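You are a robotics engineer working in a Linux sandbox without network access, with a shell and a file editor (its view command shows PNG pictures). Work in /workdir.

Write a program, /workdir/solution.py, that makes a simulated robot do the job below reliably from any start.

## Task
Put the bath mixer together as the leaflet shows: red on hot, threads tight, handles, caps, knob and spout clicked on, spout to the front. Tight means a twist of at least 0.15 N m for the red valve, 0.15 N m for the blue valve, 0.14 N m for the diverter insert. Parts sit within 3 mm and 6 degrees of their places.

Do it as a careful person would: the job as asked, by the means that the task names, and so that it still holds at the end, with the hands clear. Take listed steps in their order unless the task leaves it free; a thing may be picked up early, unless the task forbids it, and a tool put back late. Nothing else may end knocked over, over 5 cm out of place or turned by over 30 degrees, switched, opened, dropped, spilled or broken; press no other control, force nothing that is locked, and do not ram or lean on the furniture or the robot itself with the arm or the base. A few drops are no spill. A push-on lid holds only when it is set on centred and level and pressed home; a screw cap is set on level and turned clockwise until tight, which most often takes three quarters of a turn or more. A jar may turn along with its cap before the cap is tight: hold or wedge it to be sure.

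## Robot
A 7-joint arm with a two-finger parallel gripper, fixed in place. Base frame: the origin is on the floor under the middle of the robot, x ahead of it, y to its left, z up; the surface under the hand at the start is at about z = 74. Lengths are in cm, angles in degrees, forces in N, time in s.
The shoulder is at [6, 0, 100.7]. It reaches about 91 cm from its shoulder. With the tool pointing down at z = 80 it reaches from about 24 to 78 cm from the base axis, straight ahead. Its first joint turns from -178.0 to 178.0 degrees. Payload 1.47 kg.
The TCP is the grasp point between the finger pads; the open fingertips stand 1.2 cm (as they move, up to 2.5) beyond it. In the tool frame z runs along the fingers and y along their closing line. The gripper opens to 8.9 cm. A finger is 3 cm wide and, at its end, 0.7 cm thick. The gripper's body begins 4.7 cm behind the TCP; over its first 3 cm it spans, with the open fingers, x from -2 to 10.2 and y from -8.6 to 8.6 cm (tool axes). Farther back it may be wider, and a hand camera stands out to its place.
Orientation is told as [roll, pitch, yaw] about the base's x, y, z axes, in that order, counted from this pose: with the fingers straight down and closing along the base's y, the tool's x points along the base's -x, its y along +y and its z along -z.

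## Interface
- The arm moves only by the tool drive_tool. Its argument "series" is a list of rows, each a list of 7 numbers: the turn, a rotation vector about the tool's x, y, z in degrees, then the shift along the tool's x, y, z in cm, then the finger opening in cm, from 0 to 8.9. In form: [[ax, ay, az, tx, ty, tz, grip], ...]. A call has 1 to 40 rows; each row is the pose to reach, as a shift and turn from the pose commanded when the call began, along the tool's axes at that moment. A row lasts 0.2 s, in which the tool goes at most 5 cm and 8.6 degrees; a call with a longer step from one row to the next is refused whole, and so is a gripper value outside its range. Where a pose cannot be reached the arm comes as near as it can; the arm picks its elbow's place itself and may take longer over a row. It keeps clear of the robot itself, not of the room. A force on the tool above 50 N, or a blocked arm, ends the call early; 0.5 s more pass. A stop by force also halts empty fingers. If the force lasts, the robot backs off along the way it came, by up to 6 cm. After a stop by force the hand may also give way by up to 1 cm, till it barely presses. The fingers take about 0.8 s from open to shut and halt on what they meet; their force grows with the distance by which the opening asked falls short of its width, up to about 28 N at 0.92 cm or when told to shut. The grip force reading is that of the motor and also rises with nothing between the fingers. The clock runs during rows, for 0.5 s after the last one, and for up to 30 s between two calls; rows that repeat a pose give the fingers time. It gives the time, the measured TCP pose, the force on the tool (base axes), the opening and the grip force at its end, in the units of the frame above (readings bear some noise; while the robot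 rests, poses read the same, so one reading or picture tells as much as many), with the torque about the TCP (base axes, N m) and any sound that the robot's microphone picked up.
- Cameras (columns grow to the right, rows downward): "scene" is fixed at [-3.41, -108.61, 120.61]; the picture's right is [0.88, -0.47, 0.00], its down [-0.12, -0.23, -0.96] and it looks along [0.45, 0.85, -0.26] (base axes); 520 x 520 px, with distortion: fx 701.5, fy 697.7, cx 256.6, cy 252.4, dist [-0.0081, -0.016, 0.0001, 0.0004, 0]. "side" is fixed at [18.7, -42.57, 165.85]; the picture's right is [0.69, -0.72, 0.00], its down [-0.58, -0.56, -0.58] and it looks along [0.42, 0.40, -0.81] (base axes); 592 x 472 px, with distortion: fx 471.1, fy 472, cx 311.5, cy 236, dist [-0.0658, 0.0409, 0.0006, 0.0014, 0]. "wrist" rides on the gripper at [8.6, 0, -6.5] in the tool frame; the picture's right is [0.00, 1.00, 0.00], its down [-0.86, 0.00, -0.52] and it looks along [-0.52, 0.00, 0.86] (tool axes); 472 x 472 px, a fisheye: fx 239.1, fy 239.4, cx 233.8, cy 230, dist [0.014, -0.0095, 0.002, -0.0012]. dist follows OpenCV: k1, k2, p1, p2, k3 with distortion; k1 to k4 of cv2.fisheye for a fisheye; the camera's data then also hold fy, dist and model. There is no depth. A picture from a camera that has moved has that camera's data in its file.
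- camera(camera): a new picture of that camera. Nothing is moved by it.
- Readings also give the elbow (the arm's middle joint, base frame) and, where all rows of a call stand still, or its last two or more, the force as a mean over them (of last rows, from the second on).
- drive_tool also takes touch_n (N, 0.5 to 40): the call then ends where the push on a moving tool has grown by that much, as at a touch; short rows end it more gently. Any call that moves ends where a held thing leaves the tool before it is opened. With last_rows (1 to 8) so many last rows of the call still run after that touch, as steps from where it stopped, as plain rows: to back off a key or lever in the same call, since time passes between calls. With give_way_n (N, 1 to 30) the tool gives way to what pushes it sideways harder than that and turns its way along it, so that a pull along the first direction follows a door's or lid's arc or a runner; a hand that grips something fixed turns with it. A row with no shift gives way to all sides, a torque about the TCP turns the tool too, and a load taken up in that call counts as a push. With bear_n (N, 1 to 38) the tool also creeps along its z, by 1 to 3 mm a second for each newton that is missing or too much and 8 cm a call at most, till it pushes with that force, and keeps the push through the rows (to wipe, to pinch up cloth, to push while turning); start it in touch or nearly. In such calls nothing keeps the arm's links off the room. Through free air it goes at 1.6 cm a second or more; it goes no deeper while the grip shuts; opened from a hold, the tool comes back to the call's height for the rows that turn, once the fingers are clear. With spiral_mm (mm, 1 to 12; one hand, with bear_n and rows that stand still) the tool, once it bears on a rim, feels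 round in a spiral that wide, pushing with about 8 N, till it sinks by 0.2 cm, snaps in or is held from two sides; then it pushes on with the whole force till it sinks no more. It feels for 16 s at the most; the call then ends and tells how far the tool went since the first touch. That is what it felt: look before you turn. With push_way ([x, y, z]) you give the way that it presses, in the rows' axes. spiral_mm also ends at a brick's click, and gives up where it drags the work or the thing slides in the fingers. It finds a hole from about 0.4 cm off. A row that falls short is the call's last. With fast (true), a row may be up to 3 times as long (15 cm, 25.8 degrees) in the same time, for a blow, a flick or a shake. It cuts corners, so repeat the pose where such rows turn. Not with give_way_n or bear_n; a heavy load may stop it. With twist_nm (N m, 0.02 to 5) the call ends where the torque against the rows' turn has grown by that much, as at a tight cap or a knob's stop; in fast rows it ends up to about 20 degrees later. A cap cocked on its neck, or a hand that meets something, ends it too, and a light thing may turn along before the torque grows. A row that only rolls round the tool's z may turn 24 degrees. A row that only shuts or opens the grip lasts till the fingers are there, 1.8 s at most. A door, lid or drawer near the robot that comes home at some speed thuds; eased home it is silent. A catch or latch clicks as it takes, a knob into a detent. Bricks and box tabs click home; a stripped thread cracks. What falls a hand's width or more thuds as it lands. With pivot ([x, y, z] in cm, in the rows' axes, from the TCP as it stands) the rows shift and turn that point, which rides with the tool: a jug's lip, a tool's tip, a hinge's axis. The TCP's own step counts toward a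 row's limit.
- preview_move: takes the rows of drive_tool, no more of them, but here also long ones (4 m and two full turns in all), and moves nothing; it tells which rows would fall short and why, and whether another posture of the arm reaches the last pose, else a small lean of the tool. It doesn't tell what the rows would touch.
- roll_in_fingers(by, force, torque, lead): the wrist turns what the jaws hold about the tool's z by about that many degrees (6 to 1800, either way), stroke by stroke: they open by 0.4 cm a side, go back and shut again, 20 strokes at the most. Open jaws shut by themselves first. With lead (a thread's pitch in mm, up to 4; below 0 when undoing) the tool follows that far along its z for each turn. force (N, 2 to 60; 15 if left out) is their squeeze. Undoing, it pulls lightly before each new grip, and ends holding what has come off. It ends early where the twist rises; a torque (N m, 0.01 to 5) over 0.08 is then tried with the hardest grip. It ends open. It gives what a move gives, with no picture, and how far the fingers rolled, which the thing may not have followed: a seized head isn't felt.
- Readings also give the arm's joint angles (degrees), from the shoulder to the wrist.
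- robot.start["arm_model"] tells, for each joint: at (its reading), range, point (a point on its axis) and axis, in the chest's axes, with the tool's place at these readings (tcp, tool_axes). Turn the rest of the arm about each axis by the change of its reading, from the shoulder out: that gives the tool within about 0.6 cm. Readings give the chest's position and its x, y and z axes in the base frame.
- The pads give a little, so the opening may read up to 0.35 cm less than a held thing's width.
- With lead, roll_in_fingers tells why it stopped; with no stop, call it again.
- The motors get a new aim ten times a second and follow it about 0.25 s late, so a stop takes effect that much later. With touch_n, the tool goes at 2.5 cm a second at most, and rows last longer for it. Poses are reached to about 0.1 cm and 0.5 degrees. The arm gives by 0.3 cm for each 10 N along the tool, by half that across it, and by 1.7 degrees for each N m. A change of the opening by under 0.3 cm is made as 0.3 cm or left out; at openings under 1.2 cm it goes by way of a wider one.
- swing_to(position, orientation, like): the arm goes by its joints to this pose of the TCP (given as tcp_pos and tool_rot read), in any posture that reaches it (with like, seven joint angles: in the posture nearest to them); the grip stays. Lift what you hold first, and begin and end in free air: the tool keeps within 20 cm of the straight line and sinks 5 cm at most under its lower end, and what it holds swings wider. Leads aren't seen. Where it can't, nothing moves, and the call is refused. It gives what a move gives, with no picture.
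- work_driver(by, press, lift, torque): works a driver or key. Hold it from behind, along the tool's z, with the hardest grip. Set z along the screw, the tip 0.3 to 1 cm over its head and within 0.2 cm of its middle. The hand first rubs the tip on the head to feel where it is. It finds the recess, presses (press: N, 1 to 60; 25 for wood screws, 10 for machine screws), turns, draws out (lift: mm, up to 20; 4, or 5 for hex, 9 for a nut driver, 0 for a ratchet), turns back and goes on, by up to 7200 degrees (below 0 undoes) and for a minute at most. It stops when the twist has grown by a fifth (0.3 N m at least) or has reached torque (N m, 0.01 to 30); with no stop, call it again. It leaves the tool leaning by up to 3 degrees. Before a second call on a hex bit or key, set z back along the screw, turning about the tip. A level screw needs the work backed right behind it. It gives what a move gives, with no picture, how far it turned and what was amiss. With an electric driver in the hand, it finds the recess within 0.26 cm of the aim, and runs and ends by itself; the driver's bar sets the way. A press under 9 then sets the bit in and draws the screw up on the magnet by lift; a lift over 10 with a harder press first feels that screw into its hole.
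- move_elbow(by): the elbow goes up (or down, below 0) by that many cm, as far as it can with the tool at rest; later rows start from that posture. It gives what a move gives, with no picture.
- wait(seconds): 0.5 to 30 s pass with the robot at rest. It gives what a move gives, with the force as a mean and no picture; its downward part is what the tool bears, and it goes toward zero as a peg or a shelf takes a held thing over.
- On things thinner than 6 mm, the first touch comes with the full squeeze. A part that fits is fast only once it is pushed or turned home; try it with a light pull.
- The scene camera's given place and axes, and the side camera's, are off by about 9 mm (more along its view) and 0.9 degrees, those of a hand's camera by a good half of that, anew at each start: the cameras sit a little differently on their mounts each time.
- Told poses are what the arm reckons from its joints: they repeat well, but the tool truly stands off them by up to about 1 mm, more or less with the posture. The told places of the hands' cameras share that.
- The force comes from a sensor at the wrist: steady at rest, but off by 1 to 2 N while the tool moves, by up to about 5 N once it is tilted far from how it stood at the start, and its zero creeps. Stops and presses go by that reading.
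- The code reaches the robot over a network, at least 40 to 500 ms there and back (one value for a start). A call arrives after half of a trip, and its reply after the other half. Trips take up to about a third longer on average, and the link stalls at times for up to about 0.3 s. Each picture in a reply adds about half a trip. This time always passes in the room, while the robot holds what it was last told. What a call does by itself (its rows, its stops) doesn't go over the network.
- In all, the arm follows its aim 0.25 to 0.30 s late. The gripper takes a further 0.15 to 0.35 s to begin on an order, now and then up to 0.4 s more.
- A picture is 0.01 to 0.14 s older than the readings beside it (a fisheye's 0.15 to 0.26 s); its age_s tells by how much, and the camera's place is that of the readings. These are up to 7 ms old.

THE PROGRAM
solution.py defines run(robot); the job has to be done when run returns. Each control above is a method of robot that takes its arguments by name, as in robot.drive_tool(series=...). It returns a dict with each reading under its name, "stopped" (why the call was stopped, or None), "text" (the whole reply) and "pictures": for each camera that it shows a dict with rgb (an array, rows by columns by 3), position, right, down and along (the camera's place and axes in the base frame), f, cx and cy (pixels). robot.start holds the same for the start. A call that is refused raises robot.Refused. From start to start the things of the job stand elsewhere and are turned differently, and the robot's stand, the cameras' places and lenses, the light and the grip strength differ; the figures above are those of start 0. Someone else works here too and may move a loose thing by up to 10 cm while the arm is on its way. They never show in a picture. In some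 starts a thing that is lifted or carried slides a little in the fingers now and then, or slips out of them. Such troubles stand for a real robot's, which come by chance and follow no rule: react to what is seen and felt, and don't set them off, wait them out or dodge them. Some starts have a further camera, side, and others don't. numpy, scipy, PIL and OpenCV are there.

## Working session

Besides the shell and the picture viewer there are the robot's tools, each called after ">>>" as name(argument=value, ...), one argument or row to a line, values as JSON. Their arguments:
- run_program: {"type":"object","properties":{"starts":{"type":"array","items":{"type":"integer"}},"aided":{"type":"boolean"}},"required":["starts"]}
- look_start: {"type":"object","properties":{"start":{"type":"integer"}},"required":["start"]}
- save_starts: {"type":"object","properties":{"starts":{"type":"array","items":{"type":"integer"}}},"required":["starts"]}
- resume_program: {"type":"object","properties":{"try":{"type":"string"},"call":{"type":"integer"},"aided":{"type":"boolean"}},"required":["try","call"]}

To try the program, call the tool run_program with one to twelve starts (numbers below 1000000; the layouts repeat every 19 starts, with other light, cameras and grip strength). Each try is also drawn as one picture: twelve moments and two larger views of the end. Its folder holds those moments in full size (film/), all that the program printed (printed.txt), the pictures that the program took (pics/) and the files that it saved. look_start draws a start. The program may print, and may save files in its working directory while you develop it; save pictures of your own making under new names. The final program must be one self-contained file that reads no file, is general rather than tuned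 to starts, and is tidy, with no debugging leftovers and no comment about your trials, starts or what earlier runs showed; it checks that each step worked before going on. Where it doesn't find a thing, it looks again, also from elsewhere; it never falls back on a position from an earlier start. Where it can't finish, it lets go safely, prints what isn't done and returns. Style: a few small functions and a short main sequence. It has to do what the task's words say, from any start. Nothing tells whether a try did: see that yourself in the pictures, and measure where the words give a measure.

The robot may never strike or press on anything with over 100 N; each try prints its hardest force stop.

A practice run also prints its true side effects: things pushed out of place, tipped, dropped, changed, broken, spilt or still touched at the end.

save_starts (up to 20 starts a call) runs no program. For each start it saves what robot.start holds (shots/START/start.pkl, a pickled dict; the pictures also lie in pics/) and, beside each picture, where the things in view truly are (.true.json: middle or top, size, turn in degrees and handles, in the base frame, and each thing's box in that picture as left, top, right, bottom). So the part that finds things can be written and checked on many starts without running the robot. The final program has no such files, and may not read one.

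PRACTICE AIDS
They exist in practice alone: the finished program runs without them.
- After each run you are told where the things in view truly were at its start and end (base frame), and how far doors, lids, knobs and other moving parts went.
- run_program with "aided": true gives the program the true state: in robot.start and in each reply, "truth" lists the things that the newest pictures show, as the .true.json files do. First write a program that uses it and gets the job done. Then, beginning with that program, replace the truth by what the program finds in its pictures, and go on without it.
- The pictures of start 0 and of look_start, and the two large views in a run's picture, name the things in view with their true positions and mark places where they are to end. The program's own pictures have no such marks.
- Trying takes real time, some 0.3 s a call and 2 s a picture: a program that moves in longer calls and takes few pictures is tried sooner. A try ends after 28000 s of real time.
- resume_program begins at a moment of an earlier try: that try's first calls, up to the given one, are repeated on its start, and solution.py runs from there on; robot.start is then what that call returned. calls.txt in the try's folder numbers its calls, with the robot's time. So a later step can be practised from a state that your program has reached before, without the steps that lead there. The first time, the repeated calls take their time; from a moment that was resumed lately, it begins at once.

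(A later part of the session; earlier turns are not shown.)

```bash
cd /workdir; cat src/p6_job.py; cat src/debug.py
```

```text
# ---------------------------------------------------------------- the job

STEPS = ['red valve', 'blue valve', 'insert', 'red shroud', 'blue shroud', 'red handle', 'blue handle',
         'red cap', 'blue cap', 'ring', 'knob', 'spout']
LOOKOUTS = [(34, -14, -20, 20), (44, -34, 10, 25), (67, -33, -15, 25), (72, -11, 20, 30), (50, 0, -25, 15),
            (72, 11, -20, 30), (66, 33, 15, 25), (44, 34, -10, 25), (34, 14, 20, 20)]
ROUND_MIXER = [(130, -15), (100, 35), (50, 0), (0, 40), (-50, 0), (-100, 35), (-130, -15)]
PRESS = {'thread': 0, 'loose': 6, 'click': 47}
ROUND_PART = [(120, 0), (40, 15), (-40, 15), (-120, 0)]


def settled(name, pose):
    return min(abs(tilt_of(pose) - tilt) for tilt in THINGS[name].tilts) < 0.5


class Scene:
    """What is known about the table, and the ways to learn more."""

    def __init__(self, arm):
        self.arm, self.known, self.fixed, self.mount, self.hot = arm, {}, ['mixer'], np.eye(4), 1

    def others(self, name):
        return {other: pose for other, pose in self.known.items() if other != name}

    def cloud(self, without=None):
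        return cloud_of(self.others(without))

    def seat(self, name, height=0):
        seat = THINGS[name].seat
        return self.known['mixer'] @ frame(seat[:3, 3] * [1, self.hot, 1] + height * Z, seat[:3, :3])

    def seated(self, name):
        return apart(self.known[name], self.seat(name, THINGS[name].start / 2)) < 0.8 and tilt_of(self.known[name]) < 7

    def fixtures(self, name):
        holder = [self.known['spout holder'] @ HOLDER_SEAT] if name == 'spout' and 'spout holder' in self.known else []
        return holder + [self.seat(name, THINGS[name].start / 2)]

    def look_from(self, goals):
        """Pictures from those of the tool poses that the hand can get to."""
        views, cloud = [], self.cloud()
        self.arm.jaws(8.9)
        for goal in goals:
            if self.arm.posture(goal) is not None and clearance(goal, hand_boxes(8.9), cloud) > 2:
                travel(self.arm, goal, cloud)
                self.arm.note(self.arm.robot.wait(seconds=0.5))
                views.append(self.arm.view())
        return views

    def tour(self):
        order = LOOKOUTS[::-1] if self.arm.pose[1, 3] > 0 else LOOKOUTS
        return self.look_from([frame((x, y, 97)) @ pointing(outward(np.array([x, y, 0])) + yaw, lean)
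                               for x, y, yaw, lean in order])

    def look_at(self, point, angles, distance):
        """Pictures of a point from all round, from farther off where there is no room."""
        goals, cloud = [], self.cloud()
        for yaw, lean in angles[::1 if self.arm.joints[6] < 0 else -1]:
            tools = [frame(point) @ pointing(outward(point) + yaw, lean + more) @ frame(-CAMERA - (distance + far) * SIGHT)
                     for far in (0, 4, 8, 12) for more in (0, 15, -15)]
            goals += [tool for tool in tools if clearance(tool, hand_boxes(8.9), cloud) > 2.5
                      and self.arm.posture(tool) is not None][:1]
        return self.look_from(goals)

    def get_bearings(self):
        """Calibrates the camera and finds the mixer and all that lies around it."""
        views = self.tour()
        self.mount = calibrate(views)
        self.known = find_all([view.develop(self.mount) for view in views], {}, {}, ['mixer', 'leaflet'])
        if 'mixer' not in self.known:
            raise Setback('the mixer was not found')
        close = self.look_at(placed(self.known['mixer'], 6 * Z), ROUND_MIXER, 25)
        self.mount = calibrate(views + close)
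        views = [view.develop(self.mount) for view in views + close]
        mixer = fit(close, SHAPES['mixer'], self.known['mixer'], [.3, .3, 0, 0, 0, 1])[1]
        if DEBUG: DEBUG.say('mixer', mixer[:3, 3], bearing(mixer[:3, 0]), 'mount', self.mount[:3, 3], turn_vector(self.mount[:3, :3]), len(close))
        self.hot, self.known = hot_side(views, mixer), find_all(views, {'mixer': mixer}, {})

    def inspect(self, name, pose):
        """Looks closely at a part that seems to be at the pose. Returns (score, pose)."""
        self.known[name] = pose
        views = self.look_at(placed(pose, SHAPES[name].middle), ROUND_PART, 21 if name == 'spout' else 17)
        del self.known[name]
        for view in views:
            view.develop(self.mount).shade(self.cloud())
        return examine(views, name, pose, self.known, self.fixtures(name))

    def locate(self, name):
        """Looks the whole table over again and then takes a close look at the likeliest places of a part."""
        views, last = [view.develop(self.mount) for view in self.tour()], self.known.get(name)
        self.known = find_all(views, {fixed: self.known[fixed] for fixed in self.fixed}, self.others(name))
        guesses = [fit(views, SHAPES[name], pose, LOOSE / 4) for pose in (last, self.known.pop(name, None)) if pose is not None]
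        for view in views:
            view.shade(self.cloud())
        found = [(0, None)]
        for _, pose in best_of(guesses + suspects(views, name, self.known), 3):
            if DEBUG: DEBUG.found(name, _, pose, 'guess')
            if max(score for score, _ in found) < 0.6:
                found.append(self.inspect(name, pose))
        self.accept(name, *max(found, key=lambda fitted: fitted[0]))

    def accept(self, name, score, pose):
        if score < 0.35:
            raise Setback('it was not found')
        self.known[name] = pose

    def spot(self, name, slack=0):
        """Corrects a part's pose by a picture from where the hand is, if it is off by more than the slack."""
        view, thing, before = self.arm.view().develop(self.mount), THINGS[name], self.known[name]
        swing = 3 * (thing.repeat > 0 or before[2, 2] ** 2 < 0.9)
        score, pose = fit([view], thing.shape, before, [.25, .25, 0, 0, 0, swing])
        if DEBUG: DEBUG.spotted(name, score, pose, before)
        moved = np.linalg.norm(placed(pose - before, thing.shape.middle))
        if score < 0.25 or moved > 0.8:
            raise Setback('it is not where it was seen')
        if moved > slack:
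            self.known[name] = pose


class Job:
    """Takes the parts, brings them to their seats and makes them fast."""

    def __init__(self, robot):
        self.arm = Arm(robot)
        self.scene = Scene(self.arm)
        self.load, self.origin = [], None

    def move(self, goal):
        travel(self.arm, goal, self.scene.cloud(), self.load if self.arm.held else [])

    def way_on(self, name):
        """The best plan for taking a part straight to its seat."""
        thing, cloud, seat = THINGS[name], self.scene.cloud(name), self.scene.seat(name, THINGS[name].start)
        goals = [(0, seat @ spun(angle)) for angle in range(0, 360, thing.repeat or 15)]
        around = cloud[np.linalg.norm((cloud - seat[:3, 3])[:, :2], axis=1) > 2.8]
        return plan(self.arm, thing.shape, grips(thing, self.scene.known[name], thing.holds, thing.low), goals, cloud, around)

    def way_aside(self, name):
        """The best plan for laying a part down again where and how it is easier to take."""
        thing, cloud, pose = THINGS[name], self.scene.cloud(name), self.scene.known[name]
        goals = ways_to_lie(name, pose, roomy_spot(cloud, pose[:3, 3]))
        ways = grips(thing, pose, thing.holds, -99) + grips(thing, pose, thing.grabs, -99, 3)
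        way = plan(self.arm, thing.shape, ways, goals, cloud, cloud)
        if way.cost > 9 and name != 'spout':
            way = plan(self.arm, thing.shape, ways + grips(thing, pose, pinches(thing), -99, 5), goals, cloud, cloud)
        return way

    def pick(self, name, way, slack=0):
        """Takes a part, whose width may be off by the slack. Returns its pose in the tool's frame."""
        arm, known = self.arm, self.scene.known
        known[name] = way.pose
        if DEBUG: DEBUG.plan('plan', way.cost, way.pose @ way.grip, way.opening, way.goal @ way.grip)
        arm.jaws(way.opening)
        self.move(backed(way.pose @ way.grip, 5))
        self.scene.spot(name)
        arm.go(backed(known[name] @ way.grip, 3.5))
        if not arm.feel(known[name] @ way.grip):
            raise Setback('something is in the way of the fingers')
        self.scene.spot(name, 0.4)
        arm.jaws(0)
        if abs(arm.opening - way.hold.width) > 0.4 + slack:
            arm.jaws(way.opening)
            raise Setback('the fingers did not get it')
        arm.held, arm.snaps, self.origin = arm.opening, 0, arm.pose
        shift = np.linalg.inv(arm.pose)[:3, :3] @ (known.pop(name) @ way.grip - arm.pose)[:3, 3]
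        carried = shifted(np.linalg.inv(way.grip), shift * [1, 0, 1])
        if DEBUG: DEBUG.hold(name, carried, 'gripped')
        cloud = placed(carried, SHAPES[name].cloud)
        self.load = [(cloud.min(0), cloud.max(0))]
        arm.rise(4)
        return carried

    def seen_in_hand(self, name, carried, hold):
        """How a tube truly hangs in the fingers."""
        view, pose = self.arm.view().develop(self.scene.mount), self.arm.pose @ carried
        score, pose = fit([view], SHAPES[name], pose, [.15, 0, .3, 0, 3, 3], axes=pose @ hold.pose)
        if DEBUG: DEBUG.spotted(name, score, pose, self.arm.pose @ carried)
        if score < 0.25:
            raise Setback('it has turned in the fingers')
        return np.linalg.inv(self.arm.pose) @ pose

    def let_go(self):
        self.arm.jaws(self.arm.opening + RELEASE)
        self.arm.go(backed(self.arm.pose, 4.5), step=1.5)

    def put_down(self, tool):
        self.move(shifted(tool, 4 * Z))
        self.arm.feel(shifted(tool, -0.8 * Z))
        self.let_go()

    def set_on(self, name, way):
        """Takes a part, fits it into its seat and lets go."""
        arm, thing, carried = self.arm, THINGS[name], self.pick(name, way)
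        depth = thing.entry - thing.start
        over = shifted(way.goal, (depth + 1.5) * Z)
        self.move(over @ np.linalg.inv(carried))
        if DEBUG: DEBUG.hold(name, carried, 'above')
        if name == 'spout':
            carried = self.seen_in_hand(name, carried, way.hold)
            arm.go(over @ np.linalg.inv(carried))
        tool = way.goal @ np.linalg.inv(carried)
        missed = arm.feel(shifted(tool, -0.9 * Z))
        if DEBUG: DEBUG.hold(name, carried, 'touched', way.goal)
        if arm.pose[2, 3] > tool[2, 3] + np.clip(depth / 2, 0.25, 0.7):
            arm.drive(np.zeros((3, 6)), bear_n=12, spiral_mm=4, push_way=(-arm.pose[2, :3]).tolist())
            missed = arm.feel(shifted(arm.pose, -1.5 * Z))
            if DEBUG: DEBUG.hold(name, carried, 'spiralled', way.goal)
        if missed or arm.pose[2, 3] > tool[2, 3] + 0.85:
            raise Setback('it would not go on')
        self.let_go()
        self.scene.known[name] = way.goal

    def lay_aside(self, name, way):
        if way.grip is None:
            raise Setback('the hand cannot get at it')
        self.put_down(way.goal @ np.linalg.inv(self.pick(name, way, way.hold.width / 6)))
        self.scene.accept(name, *self.scene.inspect(name, way.goal))

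    def effort(self, name, known):
        """The cost of taking a part at all if things stood as given."""
        now, self.scene.known = self.scene.known, known
        cost = self.way_on(name).cost
        cost = cost if cost < 12 else self.way_aside(name).cost
        self.scene.known = now
        return cost

    def make_room(self, name):
        """Moves a part away from the mixer if the parts that go on before it would hem it in."""
        known = self.scene.known
        if name in known and apart(known[name], known['mixer']) < 18:
            if self.effort(name, {**known, **{other: self.scene.seat(other) for other in STEPS[:STEPS.index(name)]}}) > 12:
                self.lay_aside(name, self.way_aside(name))

    def obstacle(self, name):
        """The loose part that keeps the hand from this one."""
        known = self.scene.known
        near = sorted(set(STEPS) & set(known) - {name, *self.scene.fixed}, key=lambda other: apart(known[other], known[name]))
        return next((other for other in near[:2] if self.effort(name, self.scene.others(other)) < np.inf), name)

    def bring(self, name):
        """Gets a part onto its seat, by way of a better place on the table if need be."""
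        known = self.scene.known
        if name not in known:
            raise Setback('it was not found')
        if tilt_of(known[name]) > 1 and abs(tilt_of(known[name]) - THINGS[name].tilts[0]) > 1:
            self.scene.accept(name, *self.scene.inspect(name, known[name]))
        for _ in range(5):
            if self.scene.seated(name):
                return
            way = self.way_on(name)
            direct = way.cost < 26 if name == 'spout' else way.cost < 12 and settled(name, known[name])
            aside = Plan() if direct else self.way_aside(name)
            if aside.grip is not None:
                self.lay_aside(name, aside)
            elif way.grip is not None:
                return self.set_on(name, way)
            else:
                obstacle = self.obstacle(name)
                self.lay_aside(obstacle, self.way_aside(obstacle))
        raise Setback('it cannot be taken the right way round')

    def screw(self, name):
        arm, thing = self.arm, THINGS[name]
        tool = self.scene.seat(name, thing.start + thing.holds[0].pose[2, 3] - .7 + finger_reach(2.6)) @ pointing(0)
        arm.jaws(4.2)
        self.move(shifted(tool, 4 * Z))
        if not arm.feel(tool):
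            raise Setback('something is in the way of the fingers')
        for _ in range(4):
            arm.note(arm.robot.roll_in_fingers(by=1800, force=20, torque=0.3, lead=2))
            twist = re.search(r'about (\d+\.\d+) N m', arm.stopped)
            tight = 'torque asked for' in arm.stopped or (twist and float(twist[1]) > 0.2)
            if tight:
                break
        arm.jaws(4.2)
        arm.rise(5)
        if not tight:
            raise Setback('its thread did not come tight')

    def square(self, name):
        """Turns a part on its seat to the way it should face, by shutting the fingers on it."""
        arm, thing, cloud, seat = self.arm, THINGS[name], self.scene.cloud(name), self.scene.seat(name, THINGS[name].start)
        around = cloud[np.linalg.norm((cloud - seat[:3, 3])[:, :2], axis=1) > 2.8]
        way = plan(arm, thing.shape, grips(thing, seat, thing.holds, thing.low), [(0, seat)], around, around)
        if way.grip is not None:
            arm.jaws(way.opening)
            self.move(backed(way.pose @ way.grip, 4))
            if arm.feel(way.pose @ way.grip):
                arm.jaws(0)
                if DEBUG: DEBUG.say('square', arm.opening, arm.force, DEBUG.last['torque'])
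            self.let_go()

    def press(self, name):
        """Feels whether a part is at its height, and presses it until it clicks if it is of that kind."""
        arm, thing, cloud = self.arm, THINGS[name], self.scene.cloud(name)
        top = np.array([-2.5 * (name == 'spout'), 0, thing.shape.cloud[:, 2].max() + finger_reach(thing.rim)])
        tools = [frame(placed(self.scene.seat(name), top)) @ pointing(yaw) for yaw in (0, 90, -90, 45, -45)]
        around = cloud[np.linalg.norm((cloud - tools[0][:3, 3])[:, :2], axis=1) > 2.8]
        costs = [awkwardness(arm, tool, thing.rim, around) for tool in tools]
        arm.jaws(thing.rim)
        for index in np.argsort(costs)[:np.clip(np.isfinite(costs).sum(), 1, 3)]:
            tool = tools[index]
            self.move(shifted(tool, 2.5 * Z))
            if not arm.feel(shifted(tool, -0.9 * Z)):
                if DEBUG: DEBUG.say('top', round(arm.pose[2, 3] - tool[2, 3], 2), arm.snaps)
                arm.bear_down(PRESS[thing.joint])
                if DEBUG: DEBUG.say('press', arm.force, round(arm.pose[2, 3] - tool[2, 3], 2), arm.snaps)
            height = arm.pose[2, 3] - tool[2, 3]
            arm.rise(5.5)
            if DEBUG: DEBUG.true(name)
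            if not -0.7 < height < 0.35:
                break
            if arm.snaps or thing.joint != 'click':
                return
        raise Setback('it is not home')

    def fit_part(self, name):
        self.bring(name)
        if THINGS[name].joint == 'thread':
            self.screw(name)
        if THINGS[name].repeat:
            self.square(name)
        self.press(name)
        self.scene.known[name] = self.scene.seat(name)
        self.scene.fixed.append(name)

    def free_hand(self):
        """Lays a held part back where it came from and gets the hand up."""
        try:
            self.arm.rise(3)
            if self.arm.held:
                self.put_down(self.origin)
        except (Setback, self.arm.robot.Refused):
            self.arm.feel(shifted(self.arm.pose, -15 * Z * bool(self.arm.held)))
            self.let_go()
        self.arm.rise(3)

    def persist(self, step, name, tries):
        """Does a step on a part, looking for the part anew after each setback. Tells whether it worked."""
        for attempt in range(tries):
            try:
                if attempt:
                    self.scene.locate(name)
                step(name)
                return True
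            except (Setback, self.arm.robot.Refused) as reason:
                print(f'{name}: {reason}')
                if DEBUG: DEBUG.say('!!!!', reason)
                self.free_hand()
        return False


def run(robot):
    job = Job(robot)
    if DEBUG: DEBUG.job = job
    job.scene.get_bearings()
    for name in STEPS[1:]:
        job.persist(job.make_room, name, 2)
    for name in STEPS:
        if DEBUG: DEBUG.say('=====', name)
        if not job.persist(job.fit_part, name, 6):
            print('Not done:', ', '.join(STEPS[STEPS.index(name):]))
            break
    job.free_hand()


import pickle, sys, os, time as _time
np.set_printoptions(precision=2, suppress=True, linewidth=200)
NAMES = {'shroud': 'chrome shroud', 'ring': 'spout ring', 'knob': 'diverter knob', 'red cap': 'red index cap', 'blue cap': 'blue index cap', 'red handle': 'red cross handle', 'blue handle': 'blue cross handle', 'insert': 'diverter insert', 'spout': 'swan spout', 'red shroud': 'chrome shroud', 'blue shroud': 'chrome shroud'}
class Debug:
    def __init__(s):
        s.n = 0; s.calls = 0; s.t = 0; s.f = open('log.txt', 'w'); s.truth = []; s.t0 = None; s.job = None; s.seen = {}
    def say(s, *a): print('%d/%.0f' % (s.calls, s.t), *a, file=s.f, flush=True)
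    def note(s, r):
        s.calls += 1; s.t = r['time']; s.last = r
        if s.t0 is None: s.t0 = s.t
        if s.calls > 1800 or s.t - s.t0 > 2600: raise SystemError('watchdog')
        st = (r['stopped'] or '')
        ex = {k: v for k, v in r.items() if k not in ('stopped', 'mean force', 'text', 'time', 'tcp_pos', 'tool_rot', 'ft_force', 'torque', 'opening', 'gripper_force', 'joint angles', 'elbow', "joints allow a turn about the tool's z of", 'chest position', 'chest axes', 'truth', 'pictures', 'arm_model', 'stops so far')}
        ex = {k: v for k, v in ex.items() if not k.startswith('stopped')}
        if ex or (st and 'as much as was asked' not in st): s.say('   reply', r['tcp_pos'], r['ft_force'], r['opening'], '' if 'as much as was asked' in st else st[:70], ex)
        print(s.calls, s.t, r['tcp_pos'], r['tool_rot'], r['ft_force'], r['opening'], r['joint angles'], st[:60], file=open('trace.txt', 'a'))
    def camera(s, robot):
        r = robot.camera(camera='wrist'); s.truth = r.get('truth') or []; s.calls += 1
        for x in s.truth:
            k = x['name']; near = [y for y in s.seen.setdefault(k, []) if np.linalg.norm(np.subtract(y['centre'], x['centre'])) < .5]
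            if not near:
                if len(s.seen[k]) > ('shroud' in k) and np.linalg.norm(np.subtract(x['centre'], s.last['tcp_pos'])) > 6.5 and x['centre'][2] < 82: s.say('   NEW PLACE', k, x['centre'], 'tilt', x['tilt'])
                s.seen[k].append(x)
        return r
    def view(s, v, **more):
        c = dict(v.picture); c.update(tcp=s.last['tcp_pos'], rpy=s.last['tool_rot'], opening=v.opening, truth=s.truth, known=dict(s.job.scene.known), mount=s.job.scene.mount, done=list(s.job.scene.fixed), **more)
        pickle.dump(c, open('v%03d.pkl' % s.n, 'wb')); s.n += 1
    def err(s, name, pose):
        c = placed(pose, SHAPES[name].middle); T = [x for x in s.truth if x['name'] == NAMES.get(name, name)]
        if not T: return ''
        x = min(T, key=lambda x: np.linalg.norm(c - x['centre']))
        return 'true-est %s tilt %s yaw %s' % (x['centre'] - c, x['tilt'], x['yaw'])
    def found(s, name, score, pose, tag='found'):
        if pose is None: s.say('found', name, None)
        else: s.say(tag, name, round(score, 2), placed(pose, SHAPES[name].middle), 'tilt %.0f' % np.degrees(np.arccos(np.clip(pose[2, 2], -1, 1))), s.err(name, pose))
    def spotted(s, name, score, pose, old): s.say('spot v%d' % (s.n - 1), round(score, 2), 'moved', (pose - old)[:3, 3], s.err(name, pose))
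    def hold(s, name, hold, tag, goal=None):
        a = s.job.arm; v = View(s.camera(a.robot)['pictures']['wrist'], a.pose, a.opening); s.view(v, hold=hold, name=name, tag=tag)
        s.say(tag, 'v%d' % (s.n - 1), 'o', a.opening, s.err(name, a.pose @ hold), '' if goal is None else 'from goal %s' % (a.pose @ hold - goal)[:3, 3])
    def true(s, name):
        s.camera(s.job.arm.robot); s.say('true', [(x['centre'], x['yaw'], x['tilt']) for x in s.truth if x['name'] == NAMES.get(name, name)])
    def plan(s, tag, cost, pick, opening, put):
        f = lambda p: '%s yaw %.0f lean %.0f roll %.0f' % (p[:3, 3], bearing(p[:3, 1]) + 90, np.degrees(np.arcsin(p[2, 0])), np.degrees(np.arcsin(p[2, 1])))
        s.say(tag, round(cost, 2), f(pick), 'open', round(opening, 1), '->', f(put))
DEBUG = Debug()
```

```bash
cd /workdir; cat src/p2_see.py src/p3_find.py
```

```text
# ---------------------------------------------------------------- pictures

EXPECTED = np.eye(7, 6)
EXPECTED[[RED, BLUE], [BLUE, RED]] = -2


def ramp(values, low, high):
    return np.clip((values - low) / (high - low), 0, 1)


def blur(image, sigma):
    return cv2.GaussianBlur(image, (0, 0), sigma)


def colour_layers(image):
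    """How well each pixel fits each colour; the table has been scaled to (1, 1, 1)."""
    hue, saturation, value = cv2.split(cv2.cvtColor(image, cv2.COLOR_RGB2HSV))
    saturation = saturation * value / (value + 0.1)
    grey, around = ramp(saturation, .4, .25), cv2.morphologyEx(blur(value, 1), cv2.MORPH_OPEN, np.ones((45, 45)))

    def near(middle, width):
        return ramp(abs(wrap(hue - middle)), width + 8, width)

    return [near(0, 12) * ramp(saturation, .25, .45), near(220, 25) * ramp(saturation, .25, .45),
            near(42, 14) * ramp(saturation, .5, .7), near(34, 12) * ramp(saturation, .25, .4),
            ramp(value, 1.4, 1.8) * grey, ramp(value / (around + 0.1), 1.2, 1.8) * grey]


def edge_layers(image):
    """The direction of the edge at each pixel, as a vector of twice its angle whose length saturates."""
    image = blur(np.log(image + 0.3), 0.6)
    du, dv = (cv2.Sobel(image, -1, *order, scale=1 / 8) for order in ((1, 0), (0, 1)))
    energy = (du * du + dv * dv).sum(2)
    damping = np.sqrt(energy + 1e-6) * (np.sqrt(blur(energy, 2)) + 0.05) * 1.3
    return [(dv * dv - du * du).sum(2) / damping, -2 * (du * dv).sum(2) / damping]


class View:
    """A wrist picture with its camera, turned into layers of evidence for colours and edges."""

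    def __init__(self, picture, tool, opening):
        self.picture, self.tool, self.opening = picture, tool, opening
        self.told = frame(picture['position'], np.array([picture[k] for k in ('right', 'down', 'along')]).T)
        self.pose = self.told
        self.scale = np.array([picture['f'], picture['fy']], np.float32)
        self.centre = np.array([picture['cx'], picture['cy']], np.float32)

    def stretch(self, angle):
        square = angle * angle
        k = [float(k) for k in self.picture['dist']]
        return 1 + square * (k[0] + square * (k[1] + square * (k[2] + square * k[3])))

    def pixels(self, points):
        local = ((points - self.pose[:3, 3]) @ self.pose[:3, :3]).astype(np.float32)
        radius = np.hypot(local[..., 0], local[..., 1]) + np.float32(1e-9)
        angle = np.arctan2(radius, local[..., 2])
        return local[..., :2] * (angle * self.stretch(angle) / radius)[..., None] * self.scale + self.centre

    def rays(self, pixels):
        """Directions in the camera's own axes."""
        flat = (pixels - self.centre) / self.scale
        angle = bent = np.linalg.norm(flat, axis=-1, keepdims=True)
        for _ in range(5):
            angle = bent / self.stretch(angle)
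        return np.concatenate([unit(flat) * np.sin(angle), np.cos(angle)], -1)

    def develop(self, mount):
        """Applies the camera's true mounting and works out the layers."""
        self.pose = self.told @ mount
        rgb = self.picture['rgb'].astype(np.float32)
        rays = self.rays(np.dstack(np.indices(rgb.shape[:2])[::-1])[2::4, 2::4] - 0.5)
        self.clear = self.hand_depth(rays)
        down = -(rays @ self.pose[2, :3])
        table = rgb[2::4, 2::4][(self.clear > 99) & (down > min(.7, down.max() - .2))]
        table = table[np.ptp(table, axis=1) < 0.25 * table.max(1)]
        image = rgb / np.median(table[table.sum(1) <= np.percentile(table.sum(1), 70)], axis=0) / 1.05
        self.sharp = cv2.merge(colour_layers(image) + edge_layers(image))
        self.soft = blur(self.sharp, 2)
        self.depth = self.clear
        return self

    def hand_depth(self, rays):
        """For every fourth pixel, how far the camera sees before its own hand or the lens's rim is in the way."""
        inside = np.linalg.inv(self.tool) @ self.pose
        crossings = (hand_boxes(self.opening)[:9, :, None, None] - inside[:3, 3]) / (rays @ inside[:3, :3].T + 1e-9)
        enter, leave = crossings.min(1).max(-1), crossings.max(1).min(-1)
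        depth = np.where((enter < leave) & (enter > 0), enter, 999).min(0) * (rays[..., 2] > 0.52)
        return cv2.erode(depth.astype(np.float32), np.ones((3, 3)))

    def cells(self, points):
        cell = np.floor((self.pixels(points) + 0.5) / 4).astype(int)
        inside = ((cell >= 0) & (cell < self.clear.shape[::-1])).all(-1)
        return cell[..., 1] * inside, cell[..., 0] * inside

    def distance(self, points):
        return np.linalg.norm(points - self.pose[:3, 3], axis=-1)

    def shade(self, cloud):
        """Notes what the given points hide."""
        depth = np.full_like(self.clear, 999)
        np.minimum.at(depth, self.cells(cloud), self.distance(cloud) + 1.5)
        self.depth = np.minimum(self.clear, cv2.morphologyEx(depth, cv2.MORPH_OPEN, np.ones((3, 3))))

    def sees(self, points):
        return self.distance(points) < self.depth[self.cells(points)]

    def sample(self, layers, points):
        return cv2.remap(layers, self.pixels(points), None, cv2.INTER_LINEAR)


def calibrate(views):
    """How the camera sits on its mount: the correction under which rays to matched features meet."""
    sift = cv2.SIFT_create(contrastThreshold=0.01)
    features = [sift.detectAndCompute(cv2.cvtColor(v.picture['rgb'], cv2.COLOR_RGB2GRAY), None) for v in views]
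    spots = [cv2.KeyPoint_convert(keys) - 0.25 for keys, _ in features]
    pairs = []
    for i, j in itertools.combinations(range(len(views)), 2):
        for best, second in cv2.BFMatcher().knnMatch(features[i][1], features[j][1], k=2):
            a, b = spots[i][best.queryIdx], spots[j][best.trainIdx]
            if best.distance < 0.7 * second.distance and np.linalg.norm(a - b) > 5:
                pairs.append((i, j, a, b))
    first, second, a, b = map(np.array, zip(*pairs))
    a, b, told = views[0].rays(a), views[0].rays(b), np.array([v.told for v in views])

    def misses(x):
        poses = told @ frame(x[:3], turn(x[3:]))
        one, two = np.einsum('nij,nj->ni', poses[first, :3, :3], a), np.einsum('nij,nj->ni', poses[second, :3, :3], b)
        base = unit(poses[second, :3, 3] - poses[first, :3, 3])
        across = np.cross(base, one), np.cross(base, two)
        return (across[0] * two).sum(1) / np.linalg.norm(np.hstack(across), axis=1) * views[0].scale[0]

    x = np.zeros(6)
    for scale in (5, 2, 1, .3):
        x = least_squares(misses, x, loss='cauchy', f_scale=scale).x
    if DEBUG: print(len(a), (abs(misses(x)) < .5).sum(), x.round(2))
    return frame(x[:3], turn(x[3:]))


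def template(view, shape, pose, count):
    """Points of the shape that the view should show, and for each the weight of every layer."""
    eye = placed(np.linalg.inv(pose), view.pose[:3, 3])
    sight = unit(eye - shape.facets.mean(1))
    facing = (sight * shape.normals).sum(1)
    mirrored = (2 * facing[:, None] * shape.normals - sight) @ pose[2, :3]
    shows = (facing > 0) & (shape.colours != DARK) & ((shape.colours != CHROME) | (mirrored > 0))
    left, right = facing[shape.sides.T] > 0
    drawn = ((left != right) | (left & shape.sharp)) * (0.25 + shows[shape.sides].any(1))
    start, along = shape.edges[:, 0], shape.edges[:, 1] - shape.edges[:, 0]
    edge, share = draw_lots(drawn * np.linalg.norm(np.cross(along, unit(start - eye)), axis=1), 2 * count)
    on_edges = start[edge] + share[:, None] * along[edge]
    step = view.pixels(placed(pose, on_edges + 0.1 * unit(along[edge]))) - view.pixels(placed(pose, on_edges))
    angle = 2 * np.arctan2(step[:, 1], step[:, 0])
    facet, _ = draw_lots(np.maximum(facing, 0) * (shows + 1e-3) * (1 + (shape.colours <= BLUE)) * shape.areas, count)
    points, weights = np.vstack([on_edges, shape.spots(facet)]), np.zeros((3 * count, 8), np.float32)
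    bare = ~shape.hides(points, eye, facing > 0)
    weights[:-count, 6:] = np.stack([np.cos(angle), np.sin(angle)], 1) / (1 + bare[:-count].sum())
    weights[-count:, :6] = EXPECTED[shape.colours[facet]] * 0.5 / (1 + bare[-count:].sum())
    seen = bare & view.sees(placed(pose, points))
    return points[seen], weights[seen], seen.sum() / (1 + bare.sum())


def scorer(views, shape, pose, count):
    """A function that rates poses near the given one, from about 0 (nothing there) to about 1 (a perfect match)."""
    middle = placed(pose, shape.middle)
    near = sorted(views, key=lambda v: v.distance(middle) + 99 * (not v.sees(middle + Z)))[:5]
    parts = [(v, min(1, 25 / v.distance(middle)) ** 2, *template(v, shape, pose, count)) for v in near]
    total = 0.2 + sum(worth * share for _, worth, _, _, share in parts)

    def rate(poses, soft=False):
        score = np.zeros(len(poses))
        for view, worth, points, weights, share in parts:
            if share:
                spots = points @ poses[:, :3, :3].transpose(0, 2, 1) + poses[:, None, :3, 3]
                values = view.sample(view.soft if soft else view.sharp, spots)
                score += worth * values.reshape(len(poses), -1) @ weights.ravel()
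        return score / total
    return rate


def nudged(pose, axes, steps):
    """The pose shifted along and turned about the axes by each row of (x, y, z, turn vector)."""
    moves = np.tile(np.eye(4), (len(steps), 1, 1))
    moves[:, :3, :3], moves[:, :3, 3] = turn(steps[:, 3:]), steps[:, :3]
    return axes @ moves @ np.linalg.inv(axes) @ pose


def fit(views, shape, pose, freedom, rough=False, axes=None):
    """Improves a pose within about the freedom (x, y, z, turn vector). Returns its score and the pose."""
    rate = scorer(views, shape, pose, 25 if rough else 80)
    axes = frame(placed(pose, shape.middle)) if axes is None else axes
    chance, free = np.random.default_rng(0), np.count_nonzero(freedom)
    best = np.zeros((1, 6))
    for spread in np.geomspace(1, 0.2 if rough else 0.06, free + (0 if rough else 4)):
        steps = np.vstack([best, np.resize(best, (25 * free, 6)) + spread * chance.normal(0, freedom, (25 * free, 6))])
        scores = rate(nudged(pose, axes, steps), rough)
        best = steps[np.argsort(-scores)[:4]]
    return scores.max(), nudged(pose, axes, best)[0]


# ---------------------------------------------------------------- finding things

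SPACE = np.stack(np.meshgrid(np.arange(23, 95, .5), np.arange(-66, 66, .5), np.arange(.5, 13, .5) + TABLE, indexing='ij'), -1)
FLOOR = SPACE[:, :, 0] - .5 * Z
HOLDER_SEAT = frame((3.8, 0, 1))
LOOSE = np.array([.4, .4, .4, 7, 7, 7])


def cloud_of(known):
    return np.vstack([np.zeros((0, 3))] + [placed(pose, SHAPES[name].cloud) for name, pose in known.items()])


def cell_of(points):
    return np.clip(np.round((points - SPACE[0, 0, 0]) * 2).astype(int), 0, np.array(SPACE.shape[:3]) - 1)


def agreement(views, colour, points):
    """How well the views agree on a colour (for chrome: on edges and lights) at the points."""
    total, worth, flat = 0, 0.1, points.reshape(len(points), -1, 3)
    for view in views:
        layer = view.soft[..., colour]
        if colour == CHROME:
            layer = blur(np.hypot(view.sharp[..., 6], view.sharp[..., 7]), 1) * (1 - view.soft[..., WOOD]) + layer / 3
        weight = view.sees(flat) * np.minimum(1, 25 / view.distance(flat)) ** 3
        total, worth = total + weight * np.sqrt(abs(view.sample(np.ascontiguousarray(layer), flat))), worth + weight
    return ((total / worth) ** 2).reshape(points.shape[:-1])


def peaks(strength, count):
    index = np.flatnonzero((strength == maximum_filter(strength, 7)) & (strength > 0.01))
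    return np.unravel_index(index[np.argsort(-strength.ravel()[index])[:count]], strength.shape)


def hints(views, colour, height, radius, count, cloud):
    """Free places on the table over which something of the colour shows."""
    free = np.ones(FLOOR.shape[:2], np.uint8)
    free[tuple(cell_of(cloud[cloud[:, 2] < TABLE + 3.5]).T[:2])] = 0
    return FLOOR[peaks(blur(agreement(views, colour, FLOOR + height * Z) * cv2.erode(free, np.ones((3, 3))), radius * 2), count)]


def resting(shape, spot, rotation):
    """The pose of a shape that is turned so and rests on the spot."""
    middle, lowest = placed(rotation, shape.middle), placed(rotation, shape.cloud)[:, 2].min()
    return shifted(rotation, spot - [middle[0], middle[1], lowest])


def rest_poses(thing, spot, tilts):
    """The ways in which a thing can rest on the spot at these tilts."""
    step = 12 if thing.colour == WOOD else 30
    return [resting(thing.shape, spot, spun(yaw) @ spun(tilt, Y))
            for tilt in tilts for yaw in range(0, 360 if tilt % 180 else max(thing.repeat, 1), step)]


def best_of(fits, count):
    """The best (score, pose) pairs, leaving out near copies."""
    kept = []
    for score, pose in sorted(fits, key=lambda found: -found[0]):
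        if len(kept) < count and not any(apart(pose, other) < 0.8 and pose[:3, 2] @ other[:3, 2] > .9 for _, other in kept):
            kept.append((score, pose))
    return kept


def search(views, shape, starts, reach, freedom):
    """The best fits within reach of the given poses; a freedom in z lets them leave their level."""
    grid, freedom = np.arange(-reach, reach + 0.1, max(0.4, reach / 20)), np.array(freedom)
    steps, fits = np.array([(x, y, z, 0, 0, 0) for x in grid for y in grid for z in (grid if freedom[2] else [0])]), []
    for start in starts:
        poses = nudged(start, np.eye(4), steps)
        scores = scorer(views, shape, start, 25)(poses, soft=True)
        fits.append((scores.max(), poses[scores.argmax()]))
    fits = [fit(views, shape, pose, freedom, rough=True) for _, pose in best_of(fits, 20 if freedom[2] else 10)]
    return [fit(views, shape, pose, freedom / 2.5) for _, pose in best_of(fits, 8 if freedom[2] else 5)]


def likeliest(shape, fits, cloud):
    """The best (score, pose), given that things tend to lie low but sink neither into the table nor into each other."""
    tree, rated = cKDTree(cloud), []
    for score, pose in fits:
        points = placed(pose, shape.cloud[::7])
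        lowest = points[:, 2].min()
        inside = tree.query(points[points[:, 2] > lowest + .45], distance_upper_bound=.4)[0] < .4
        aloft = np.interp(lowest - TABLE, [1, 2.2, 3.2, 4], [0, .1, .15, .35])
        rated.append((score - inside.mean() - aloft - np.mean(points[:, 2] < TABLE - .3), pose))
    return max(rated, key=lambda found: found[0], default=(0, None))


def other_rests(views, thing, pose, tilts, cloud, doubt=0):
    """Fits at these tilts on whatever lies under the pose, their scores lessened by the doubt."""
    x, y, z = placed(pose, thing.shape.middle)
    ground = cloud[(np.linalg.norm(cloud[:, :2] - [x, y], axis=1) < .5) & (cloud[:, 2] < z), 2].max(initial=TABLE)
    fits = search(views, thing.shape, rest_poses(thing, np.array([x, y, ground]), tilts), .8, [.4, .4, 0, 0, 0, 8])
    return [(score - doubt, pose) for score, pose in fits]


def find(views, name, known):
    """Looks for a thing that rests on the table or in its holder, among those already known. Returns (score, pose)."""
    thing, shape, cloud = THINGS[name], SHAPES[name], cloud_of(known)
    if name == 'mixer':
        starts = [resting(shape, spot, spun(yaw)) for spot in hints(views, WOOD, 2.2, 4, 3, cloud) for yaw in (-6, 0, 6)]
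        found = search(views, shape, starts, 10, [.5, .5, 0, 0, 0, 3])
    elif name == 'leaflet':
        starts = [frame((82, 0, TABLE)) @ spun(yaw) for yaw in range(-25, 26, 5)]
        found = search(views, shape, starts, 20, [.5, .5, 0, 0, 0, 3])
    elif name == 'spout':
        starts = [known[holder] @ spun(yaw) @ HOLDER_SEAT for holder in {'spout holder'} & set(known) for yaw in (0, 180)]
        found = search(views, shape, starts, .4, [.5, .5, 0, 0, 0, 3])
        if found and likeliest(shape, found, cloud)[0] < 0.5:
            found += hunt(views, name, known, placed(known['spout holder'], 4 * Z))
    else:
        size = np.ptp(shape.cloud, axis=0)
        spots = hints(views, thing.colour, 1.2 if thing.tilts[0] else size[2] * .7, min(size[:2]) / 3,
                      10 if thing.colour == CHROME else 5, cloud)
        starts = [pose for spot in spots for pose in rest_poses(thing, spot, thing.tilts[:1])]
        found = search(views, shape, starts, 4 if thing.colour == WOOD else 1.6, [.5, .5, 0, 0, 0, 8 * (len(starts) > len(spots))])
        if found and thing.tilts[1:]:
            found += other_rests(views, thing, likeliest(shape, found, cloud)[1], thing.tilts[1:], cloud, 0.05)
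    return likeliest(shape, found, cloud)


def presence(views, colour, known, box):
    """For the cells in a box of the space, how much speaks for something new of the colour; low cells are likelier."""
    volume, taken = np.zeros(SPACE.shape[:3]), np.zeros(SPACE.shape[:3])
    volume[box] = agreement(views, colour, SPACE[box])
    taken[tuple(cell_of(cloud_of(known)).T)] = 1
    return volume * (1 - maximum_filter(taken, (5, 5, 1))) * (1 - (SPACE[..., 2] - TABLE) / 30)


def orientations(repeat):
    tilts, yaws = np.degrees(np.arccos(np.linspace(1, -1, 160))), np.arange(160) * 137.5
    return np.array([spun(yaw) @ spun(tilt, Y) @ spun(spin) for tilt, yaw in zip(tilts, yaws) for spin in range(0, repeat or 1, 18)])


def hunt(views, name, known, spot):
    """The best fits for a thing near the spot, however it is turned."""
    thing, shape = THINGS[name], SHAPES[name]
    volume = presence(views, thing.colour, known, tuple(map(slice, cell_of(spot - 15), cell_of(spot + 15))))
    facets, _ = draw_lots(shape.areas * (shape.colours == thing.colour), 40)
    marks = shape.spots(facets) - 0.5 * shape.normals[facets]
    anchor = marks[np.argmin(np.linalg.norm(marks - shape.middle, axis=1))]
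    near = np.linalg.norm(SPACE - spot, axis=-1) < np.ptp(shape.cloud, axis=0).max() / 2 + 1
    anchors, starts = SPACE[near][np.argsort(-volume[near])[:900:3]], []
    for rotation in orientations(thing.repeat):
        points = anchors[:, None] + placed(rotation, marks - anchor)
        scores = (volume[tuple(cell_of(points).T)].T * (points[..., 2] > TABLE)).mean(1)
        starts.append((scores.max(), shifted(rotation, anchors[scores.argmax()] - placed(rotation, anchor))))
    return search(views, shape, [pose for _, pose in sorted(starts, key=lambda s: -s[0])[:200]], 0.8, LOOSE)


def suspects(views, name, known):
    """Where a thing that is not in its usual pose may be: the best (score, pose) pairs."""
    volume = presence(views, THINGS[name].colour, known, np.s_[:])
    spots = SPACE[peaks(gaussian_filter(volume, 2), 6 if THINGS[name].colour == CHROME else 3)]
    fits = [likeliest(SHAPES[name], hunt(views, name, known, spot), cloud_of(known)) for spot in spots]
    return best_of([found for found in fits if found[0] > 0.1], 3)


def examine(views, name, pose, known, fixtures):
    """The best (score, pose) near a pose, from close views. Resting, or sitting in a fixture, wins if about as good."""
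    thing, shape, cloud, middle = THINGS[name], SHAPES[name], cloud_of(known), placed(pose, SHAPES[name].middle)
    score, free = likeliest(shape, hunt(views, name, known, middle) + [fit(views, shape, pose, LOOSE / 2)], cloud)
    fits = [(score - 0.06, fit(views, shape, free, LOOSE / 5)[1])]
    if name != 'spout':
        fits.append(likeliest(shape, other_rests(views, thing, free, thing.tilts, cloud), cloud))
    fits += [fit(views, shape, fixture, [.1, .1, .15, 0, 0, 8]) for fixture in fixtures if apart(fixture, pose) < 2]
    if DEBUG: [DEBUG.found(name, *f, tag='  option') for f in fits]
    return max(fits, key=lambda found: found[0])


def hot_side(views, mixer):
    """1 if the red label is on the mixer's +y side and the blue one on the other, else -1."""
    face = np.array([[(-5, y, z) for y in np.arange(-11, 11.1, .25)] for z in np.arange(.6, 1.7, .25)])
    facing = [view for view in views if placed(np.linalg.inv(mixer), view.pose[:3, 3])[0] < -8]
    red, blue = (agreement(facing, colour, placed(mixer, face)) for colour in (RED, BLUE))
    if DEBUG: DEBUG.say('hot', len(facing), [round(float(c[face[..., 1] * s > 0].mean()), 3) for c in (red, blue) for s in (1, -1)])
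    return 1 if ((red - blue) * np.sign(face[..., 1])).sum() >= 0 else -1


def find_all(views, known, before, names=THINGS):
    """Adds to the known things those that are still where they were before, then all others that the views show."""
    known = dict(known)
    for name, pose in before.items():
        if name not in known and fit(views, SHAPES[name], pose, [.1, .1, 0, 0, 0, 0])[0] > 0.4:
            known[name] = pose
    for name in names:
        if name not in known:
            score, pose = find(views, name, known)
            if DEBUG: DEBUG.found(name, score, pose)
            if score > 0.25:
                known[name] = pose
        if name in ('mixer', 'spout'):
            for view in views:
                view.shade(cloud_of(known))
    return known
```

```bash
cd /workdir; cat dev/mock.py; echo ------; cat dev/odd.py; echo ------; cat dev/mkres.py; echo -----; cat lg.sh dev/fmt.sh; ls runs | tail -40
```

```text
from ov import *
import ov
f = lambda p: 'y%.0f l%.0f r%.0f' % (wrap(bearing(p[:3, 1]) + 90), np.degrees(np.arcsin(p[2, 0]*.99999)), np.degrees(np.arcsin(p[2, 1]*.99999)))
class R:
    start=pickle.load(open('/workdir/shots/3/start.pkl','rb'))
    class Refused(Exception): pass
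    def wait(**k): pass
class MockArm(Arm):
    width=0
    def note(s,r):
        if r: Arm.note(s,r)
    def swing(s,goal,joints): s.pose,s.joints=goal,joints
    def go(s,goal,step=3,**k):
        for a in np.linspace(0,1,6)[1:]:
            j=s.solve(frame(s.pose[:3,3]*(1-a)+a*goal[:3,3],goal[:3,:3]),s.joints)
            if j is None: print('      unreachable go',goal[:3,3]); break
            s.joints=j
        s.pose=goal; return True
    def jaws(s,o): s.opening=o or s.width; s.held=0
    def drive(s,*a,**k): pass
    def bear_down(s,f): pass
    def feel(s,goal,**k):
        down=sys._getframe(1).f_code.co_name in('set_on','press'); s.go(shifted(goal,.9*Z*down)); s.snaps=1; return not down
    def view(s): return s.pose
class MockScene(Scene):
    def spot(s,name,slack=0): pass
    def inspect(s,name,pose):
        s.known[name]=pose; th=THINGS[name]; m=placed(pose,th.shape.middle); n=len(s.look_at(m,ROUND_PART,21 if name=='spout' else 17)); del s.known[name]
        if n<3: print('      only',n,'views',name)
        t=tilt_of(pose)
        if name!='spout' and not settled(name,pose) and m[2]<77 and getattr(s,'laid',0):
            t2=0 if t<40 else min([x for x in th.tilts if 0<x<120]or[0],key=lambda x:abs(x-t)); pose=resting(th.shape,np.array([m[0],m[1],74]),spun(bearing(pose[:3,2]))@spun(t2,Y))
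        return 1,pose
class MockJob(Job):
    def __init__(s,known):
        Job.__init__(s,R); s.arm=MockArm(R); s.scene=MockScene(s.arm); s.scene.known=known; s.out=[]; s.home()
    def home(s): s.arm.held=0; s.arm.pose=frame((50,0,100))@pointing(0); s.arm.joints=s.arm.posture(s.arm.pose)
    def pick(s,name,way,slack=0):
        s.scene.laid=1; s.arm.width=way.hold.width; s.out.append(name[:9]+'[%.1f w%.1f %s>%s t%.0f>%.0f]'%(way.cost,way.hold.width,f(way.pose@way.grip),f(way.goal@way.grip),tilt_of(way.pose),tilt_of(way.goal))); return Job.pick(s,name,way)
    def seen_in_hand(s,name,c,hold): return c
    def screw(s,name): s.arm.jaws(4.2); s.move(s.scene.seat(name,8)@pointing(0))
def one(job,name,quiet=False,tag=''):
    t=time.time(); job.out=[]; msg=''; job.scene.laid=0
    try: job.fit_part(name)
    except Setback as e: msg='FAIL '+str(e); job.scene.known[name]=job.scene.seat(name); job.home()
    if msg or len(job.out)>1 or not quiet or time.time()-t>15: print('  ',tag,name,'%.0fs'%(time.time()-t),*job.out,msg,flush=True)
def play(known,quiet=True):
    job=MockJob(known); t=time.time()
    n=len(job.scene.look_at(placed(known['mixer'],6*Z),ROUND_MIXER,25)),len(job.scene.tour())
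    if n!=(7,9): print('   views',n)
    for name in STEPS[1:]:
        try: job.make_room(name)
        except Setback as e: print('   room FAIL',name,e)
    if job.out or time.time()-t>25: print('   room %.0fs'%(time.time()-t),*job.out)
    for name in STEPS:
        if name in job.scene.known: one(job,name,quiet)
if __name__=='__main__':
    for s in map(int,sys.argv[2:]): print(s); play(pickle.load(open('W/W%d.pkl'%s,'rb')),quiet=sys.argv[1]=='q')
------
from mock import *
# odd.py seed n : random odd poses
rng=np.random.default_rng(int(sys.argv[1])); names=sys.argv[3:] or STEPS
for it in range(int(sys.argv[2])):
    L=int(rng.integers(19)); W=pickle.load(open('W/W%d.pkl'%L,'rb')); name=names[it%len(names)].replace('_',' '); th=THINGS[name]
    job=MockJob(W)
    for e in STEPS[:STEPS.index(name)]: W[e]=job.scene.seat(e); job.scene.fixed.append(e)
    tree=cKDTree(job.scene.cloud(name))
    for _ in range(999):
        a=rng.random(); p=W[name][:3,3]*a+job.scene.seat(name)[:3,3]*(1-a)+rng.normal(0,6,3); p[2]=74
        rot=spun(rng.uniform(0,360))@(spun(95,Y)@spun(rng.choice([90,-90])) if name=='spout' else spun(float(os.environ.get("T",rng.choice(th.tilts))),Y))
        pose=resting(th.shape,p,rot)
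        c=placed(pose,th.shape.cloud)
        m=placed(np.linalg.inv(W['mixer']),c)
        if tree.query(c[::5])[0].min()>.3 and not ((abs(m[:,0]-1)<6)&(abs(m[:,1])<12)).any() and c[:,0].max()<80: break
    W[name]=pose
    one(job,name,tag='L%d %s t%.0f d%.1f'%(L,p[:2].round(),tilt_of(pose),tree.query(c[::5])[0].min()))
------
#!/usr/bin/env python3
# mkres.py RUNDIR VIEW < body   : builds a resume program with the state saved in that view
import sys,pickle,numpy as np,subprocess,textwrap
c=pickle.load(open('/workdir/runs/%s/v%03d.pkl'%(sys.argv[1],int(sys.argv[2])),'rb'))
am=pickle.load(open('/workdir/shots/3/start.pkl','rb'))['arm_model']
L=lambda x: np.asarray(x).tolist()
src='''

def run(robot):
    robot.start.setdefault('arm_model', %r)
    job = Job(robot); DEBUG.job = job; arm, scene = job.arm, job.scene
    scene.known = {k: np.array(v) for k, v in %r.items()}
    scene.mount, scene.fixed = np.array(%r), %r
    arm.asked = arm.opening if arm.opening > .2 else 0
    known = scene.known
'''%({k:L(v) for k,v in am.items()},{k:L(v) for k,v in c['known'].items()},L(c['mount']),c['done'])
open('/tmp/extra.py','w').write(src+textwrap.indent(sys.stdin.read(),'    '))
subprocess.run(['/workdir/src/build.sh','/tmp/extra.py'])
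-----
#!/bin/bash
# lg.sh dir [from-regex] [n]
grep -v " found \| calib " /workdir/runs/$1/log.txt | sed "s/stopped in row [0-9]*: the force on the tool changed.*tool got//; s/'stopped in row [0-9]*': '[^']*',* *//" | grep -v "reply.* {}$" | sed 's/true-est/e/; s/  */ /g' | cut -c1-200 | awk -v p="${2:-.}" 'f||$0~p{f=1;print}' | head -${3:-400}
sed -E 's/[a-z]+ ?[a-z]*\[/ [/g; s/ y-?[0-9]+ l/ l/g; s/>y-?[0-9]+ l/>l/g; s/ r-?0//g' | cut -c1-220
018_start6
018_start7
019_start0
019_start10
019_start13
019_start14
019_start15
019_start16
019_start17
019_start18
019_start2
019_start3
019_start5
019_start7
020_start5
021_start19
021_start21
021_start22
021_start24
021_start26
021_start27
021_start29
021_start32
021_start33
021_start35
021_start36
021_start37
023_start38
024_start41
024_start42
024_start45
024_start46
024_start47
024_start48
024_start50
024_start51
024_start52
024_start54
024_start55
025_start50
```

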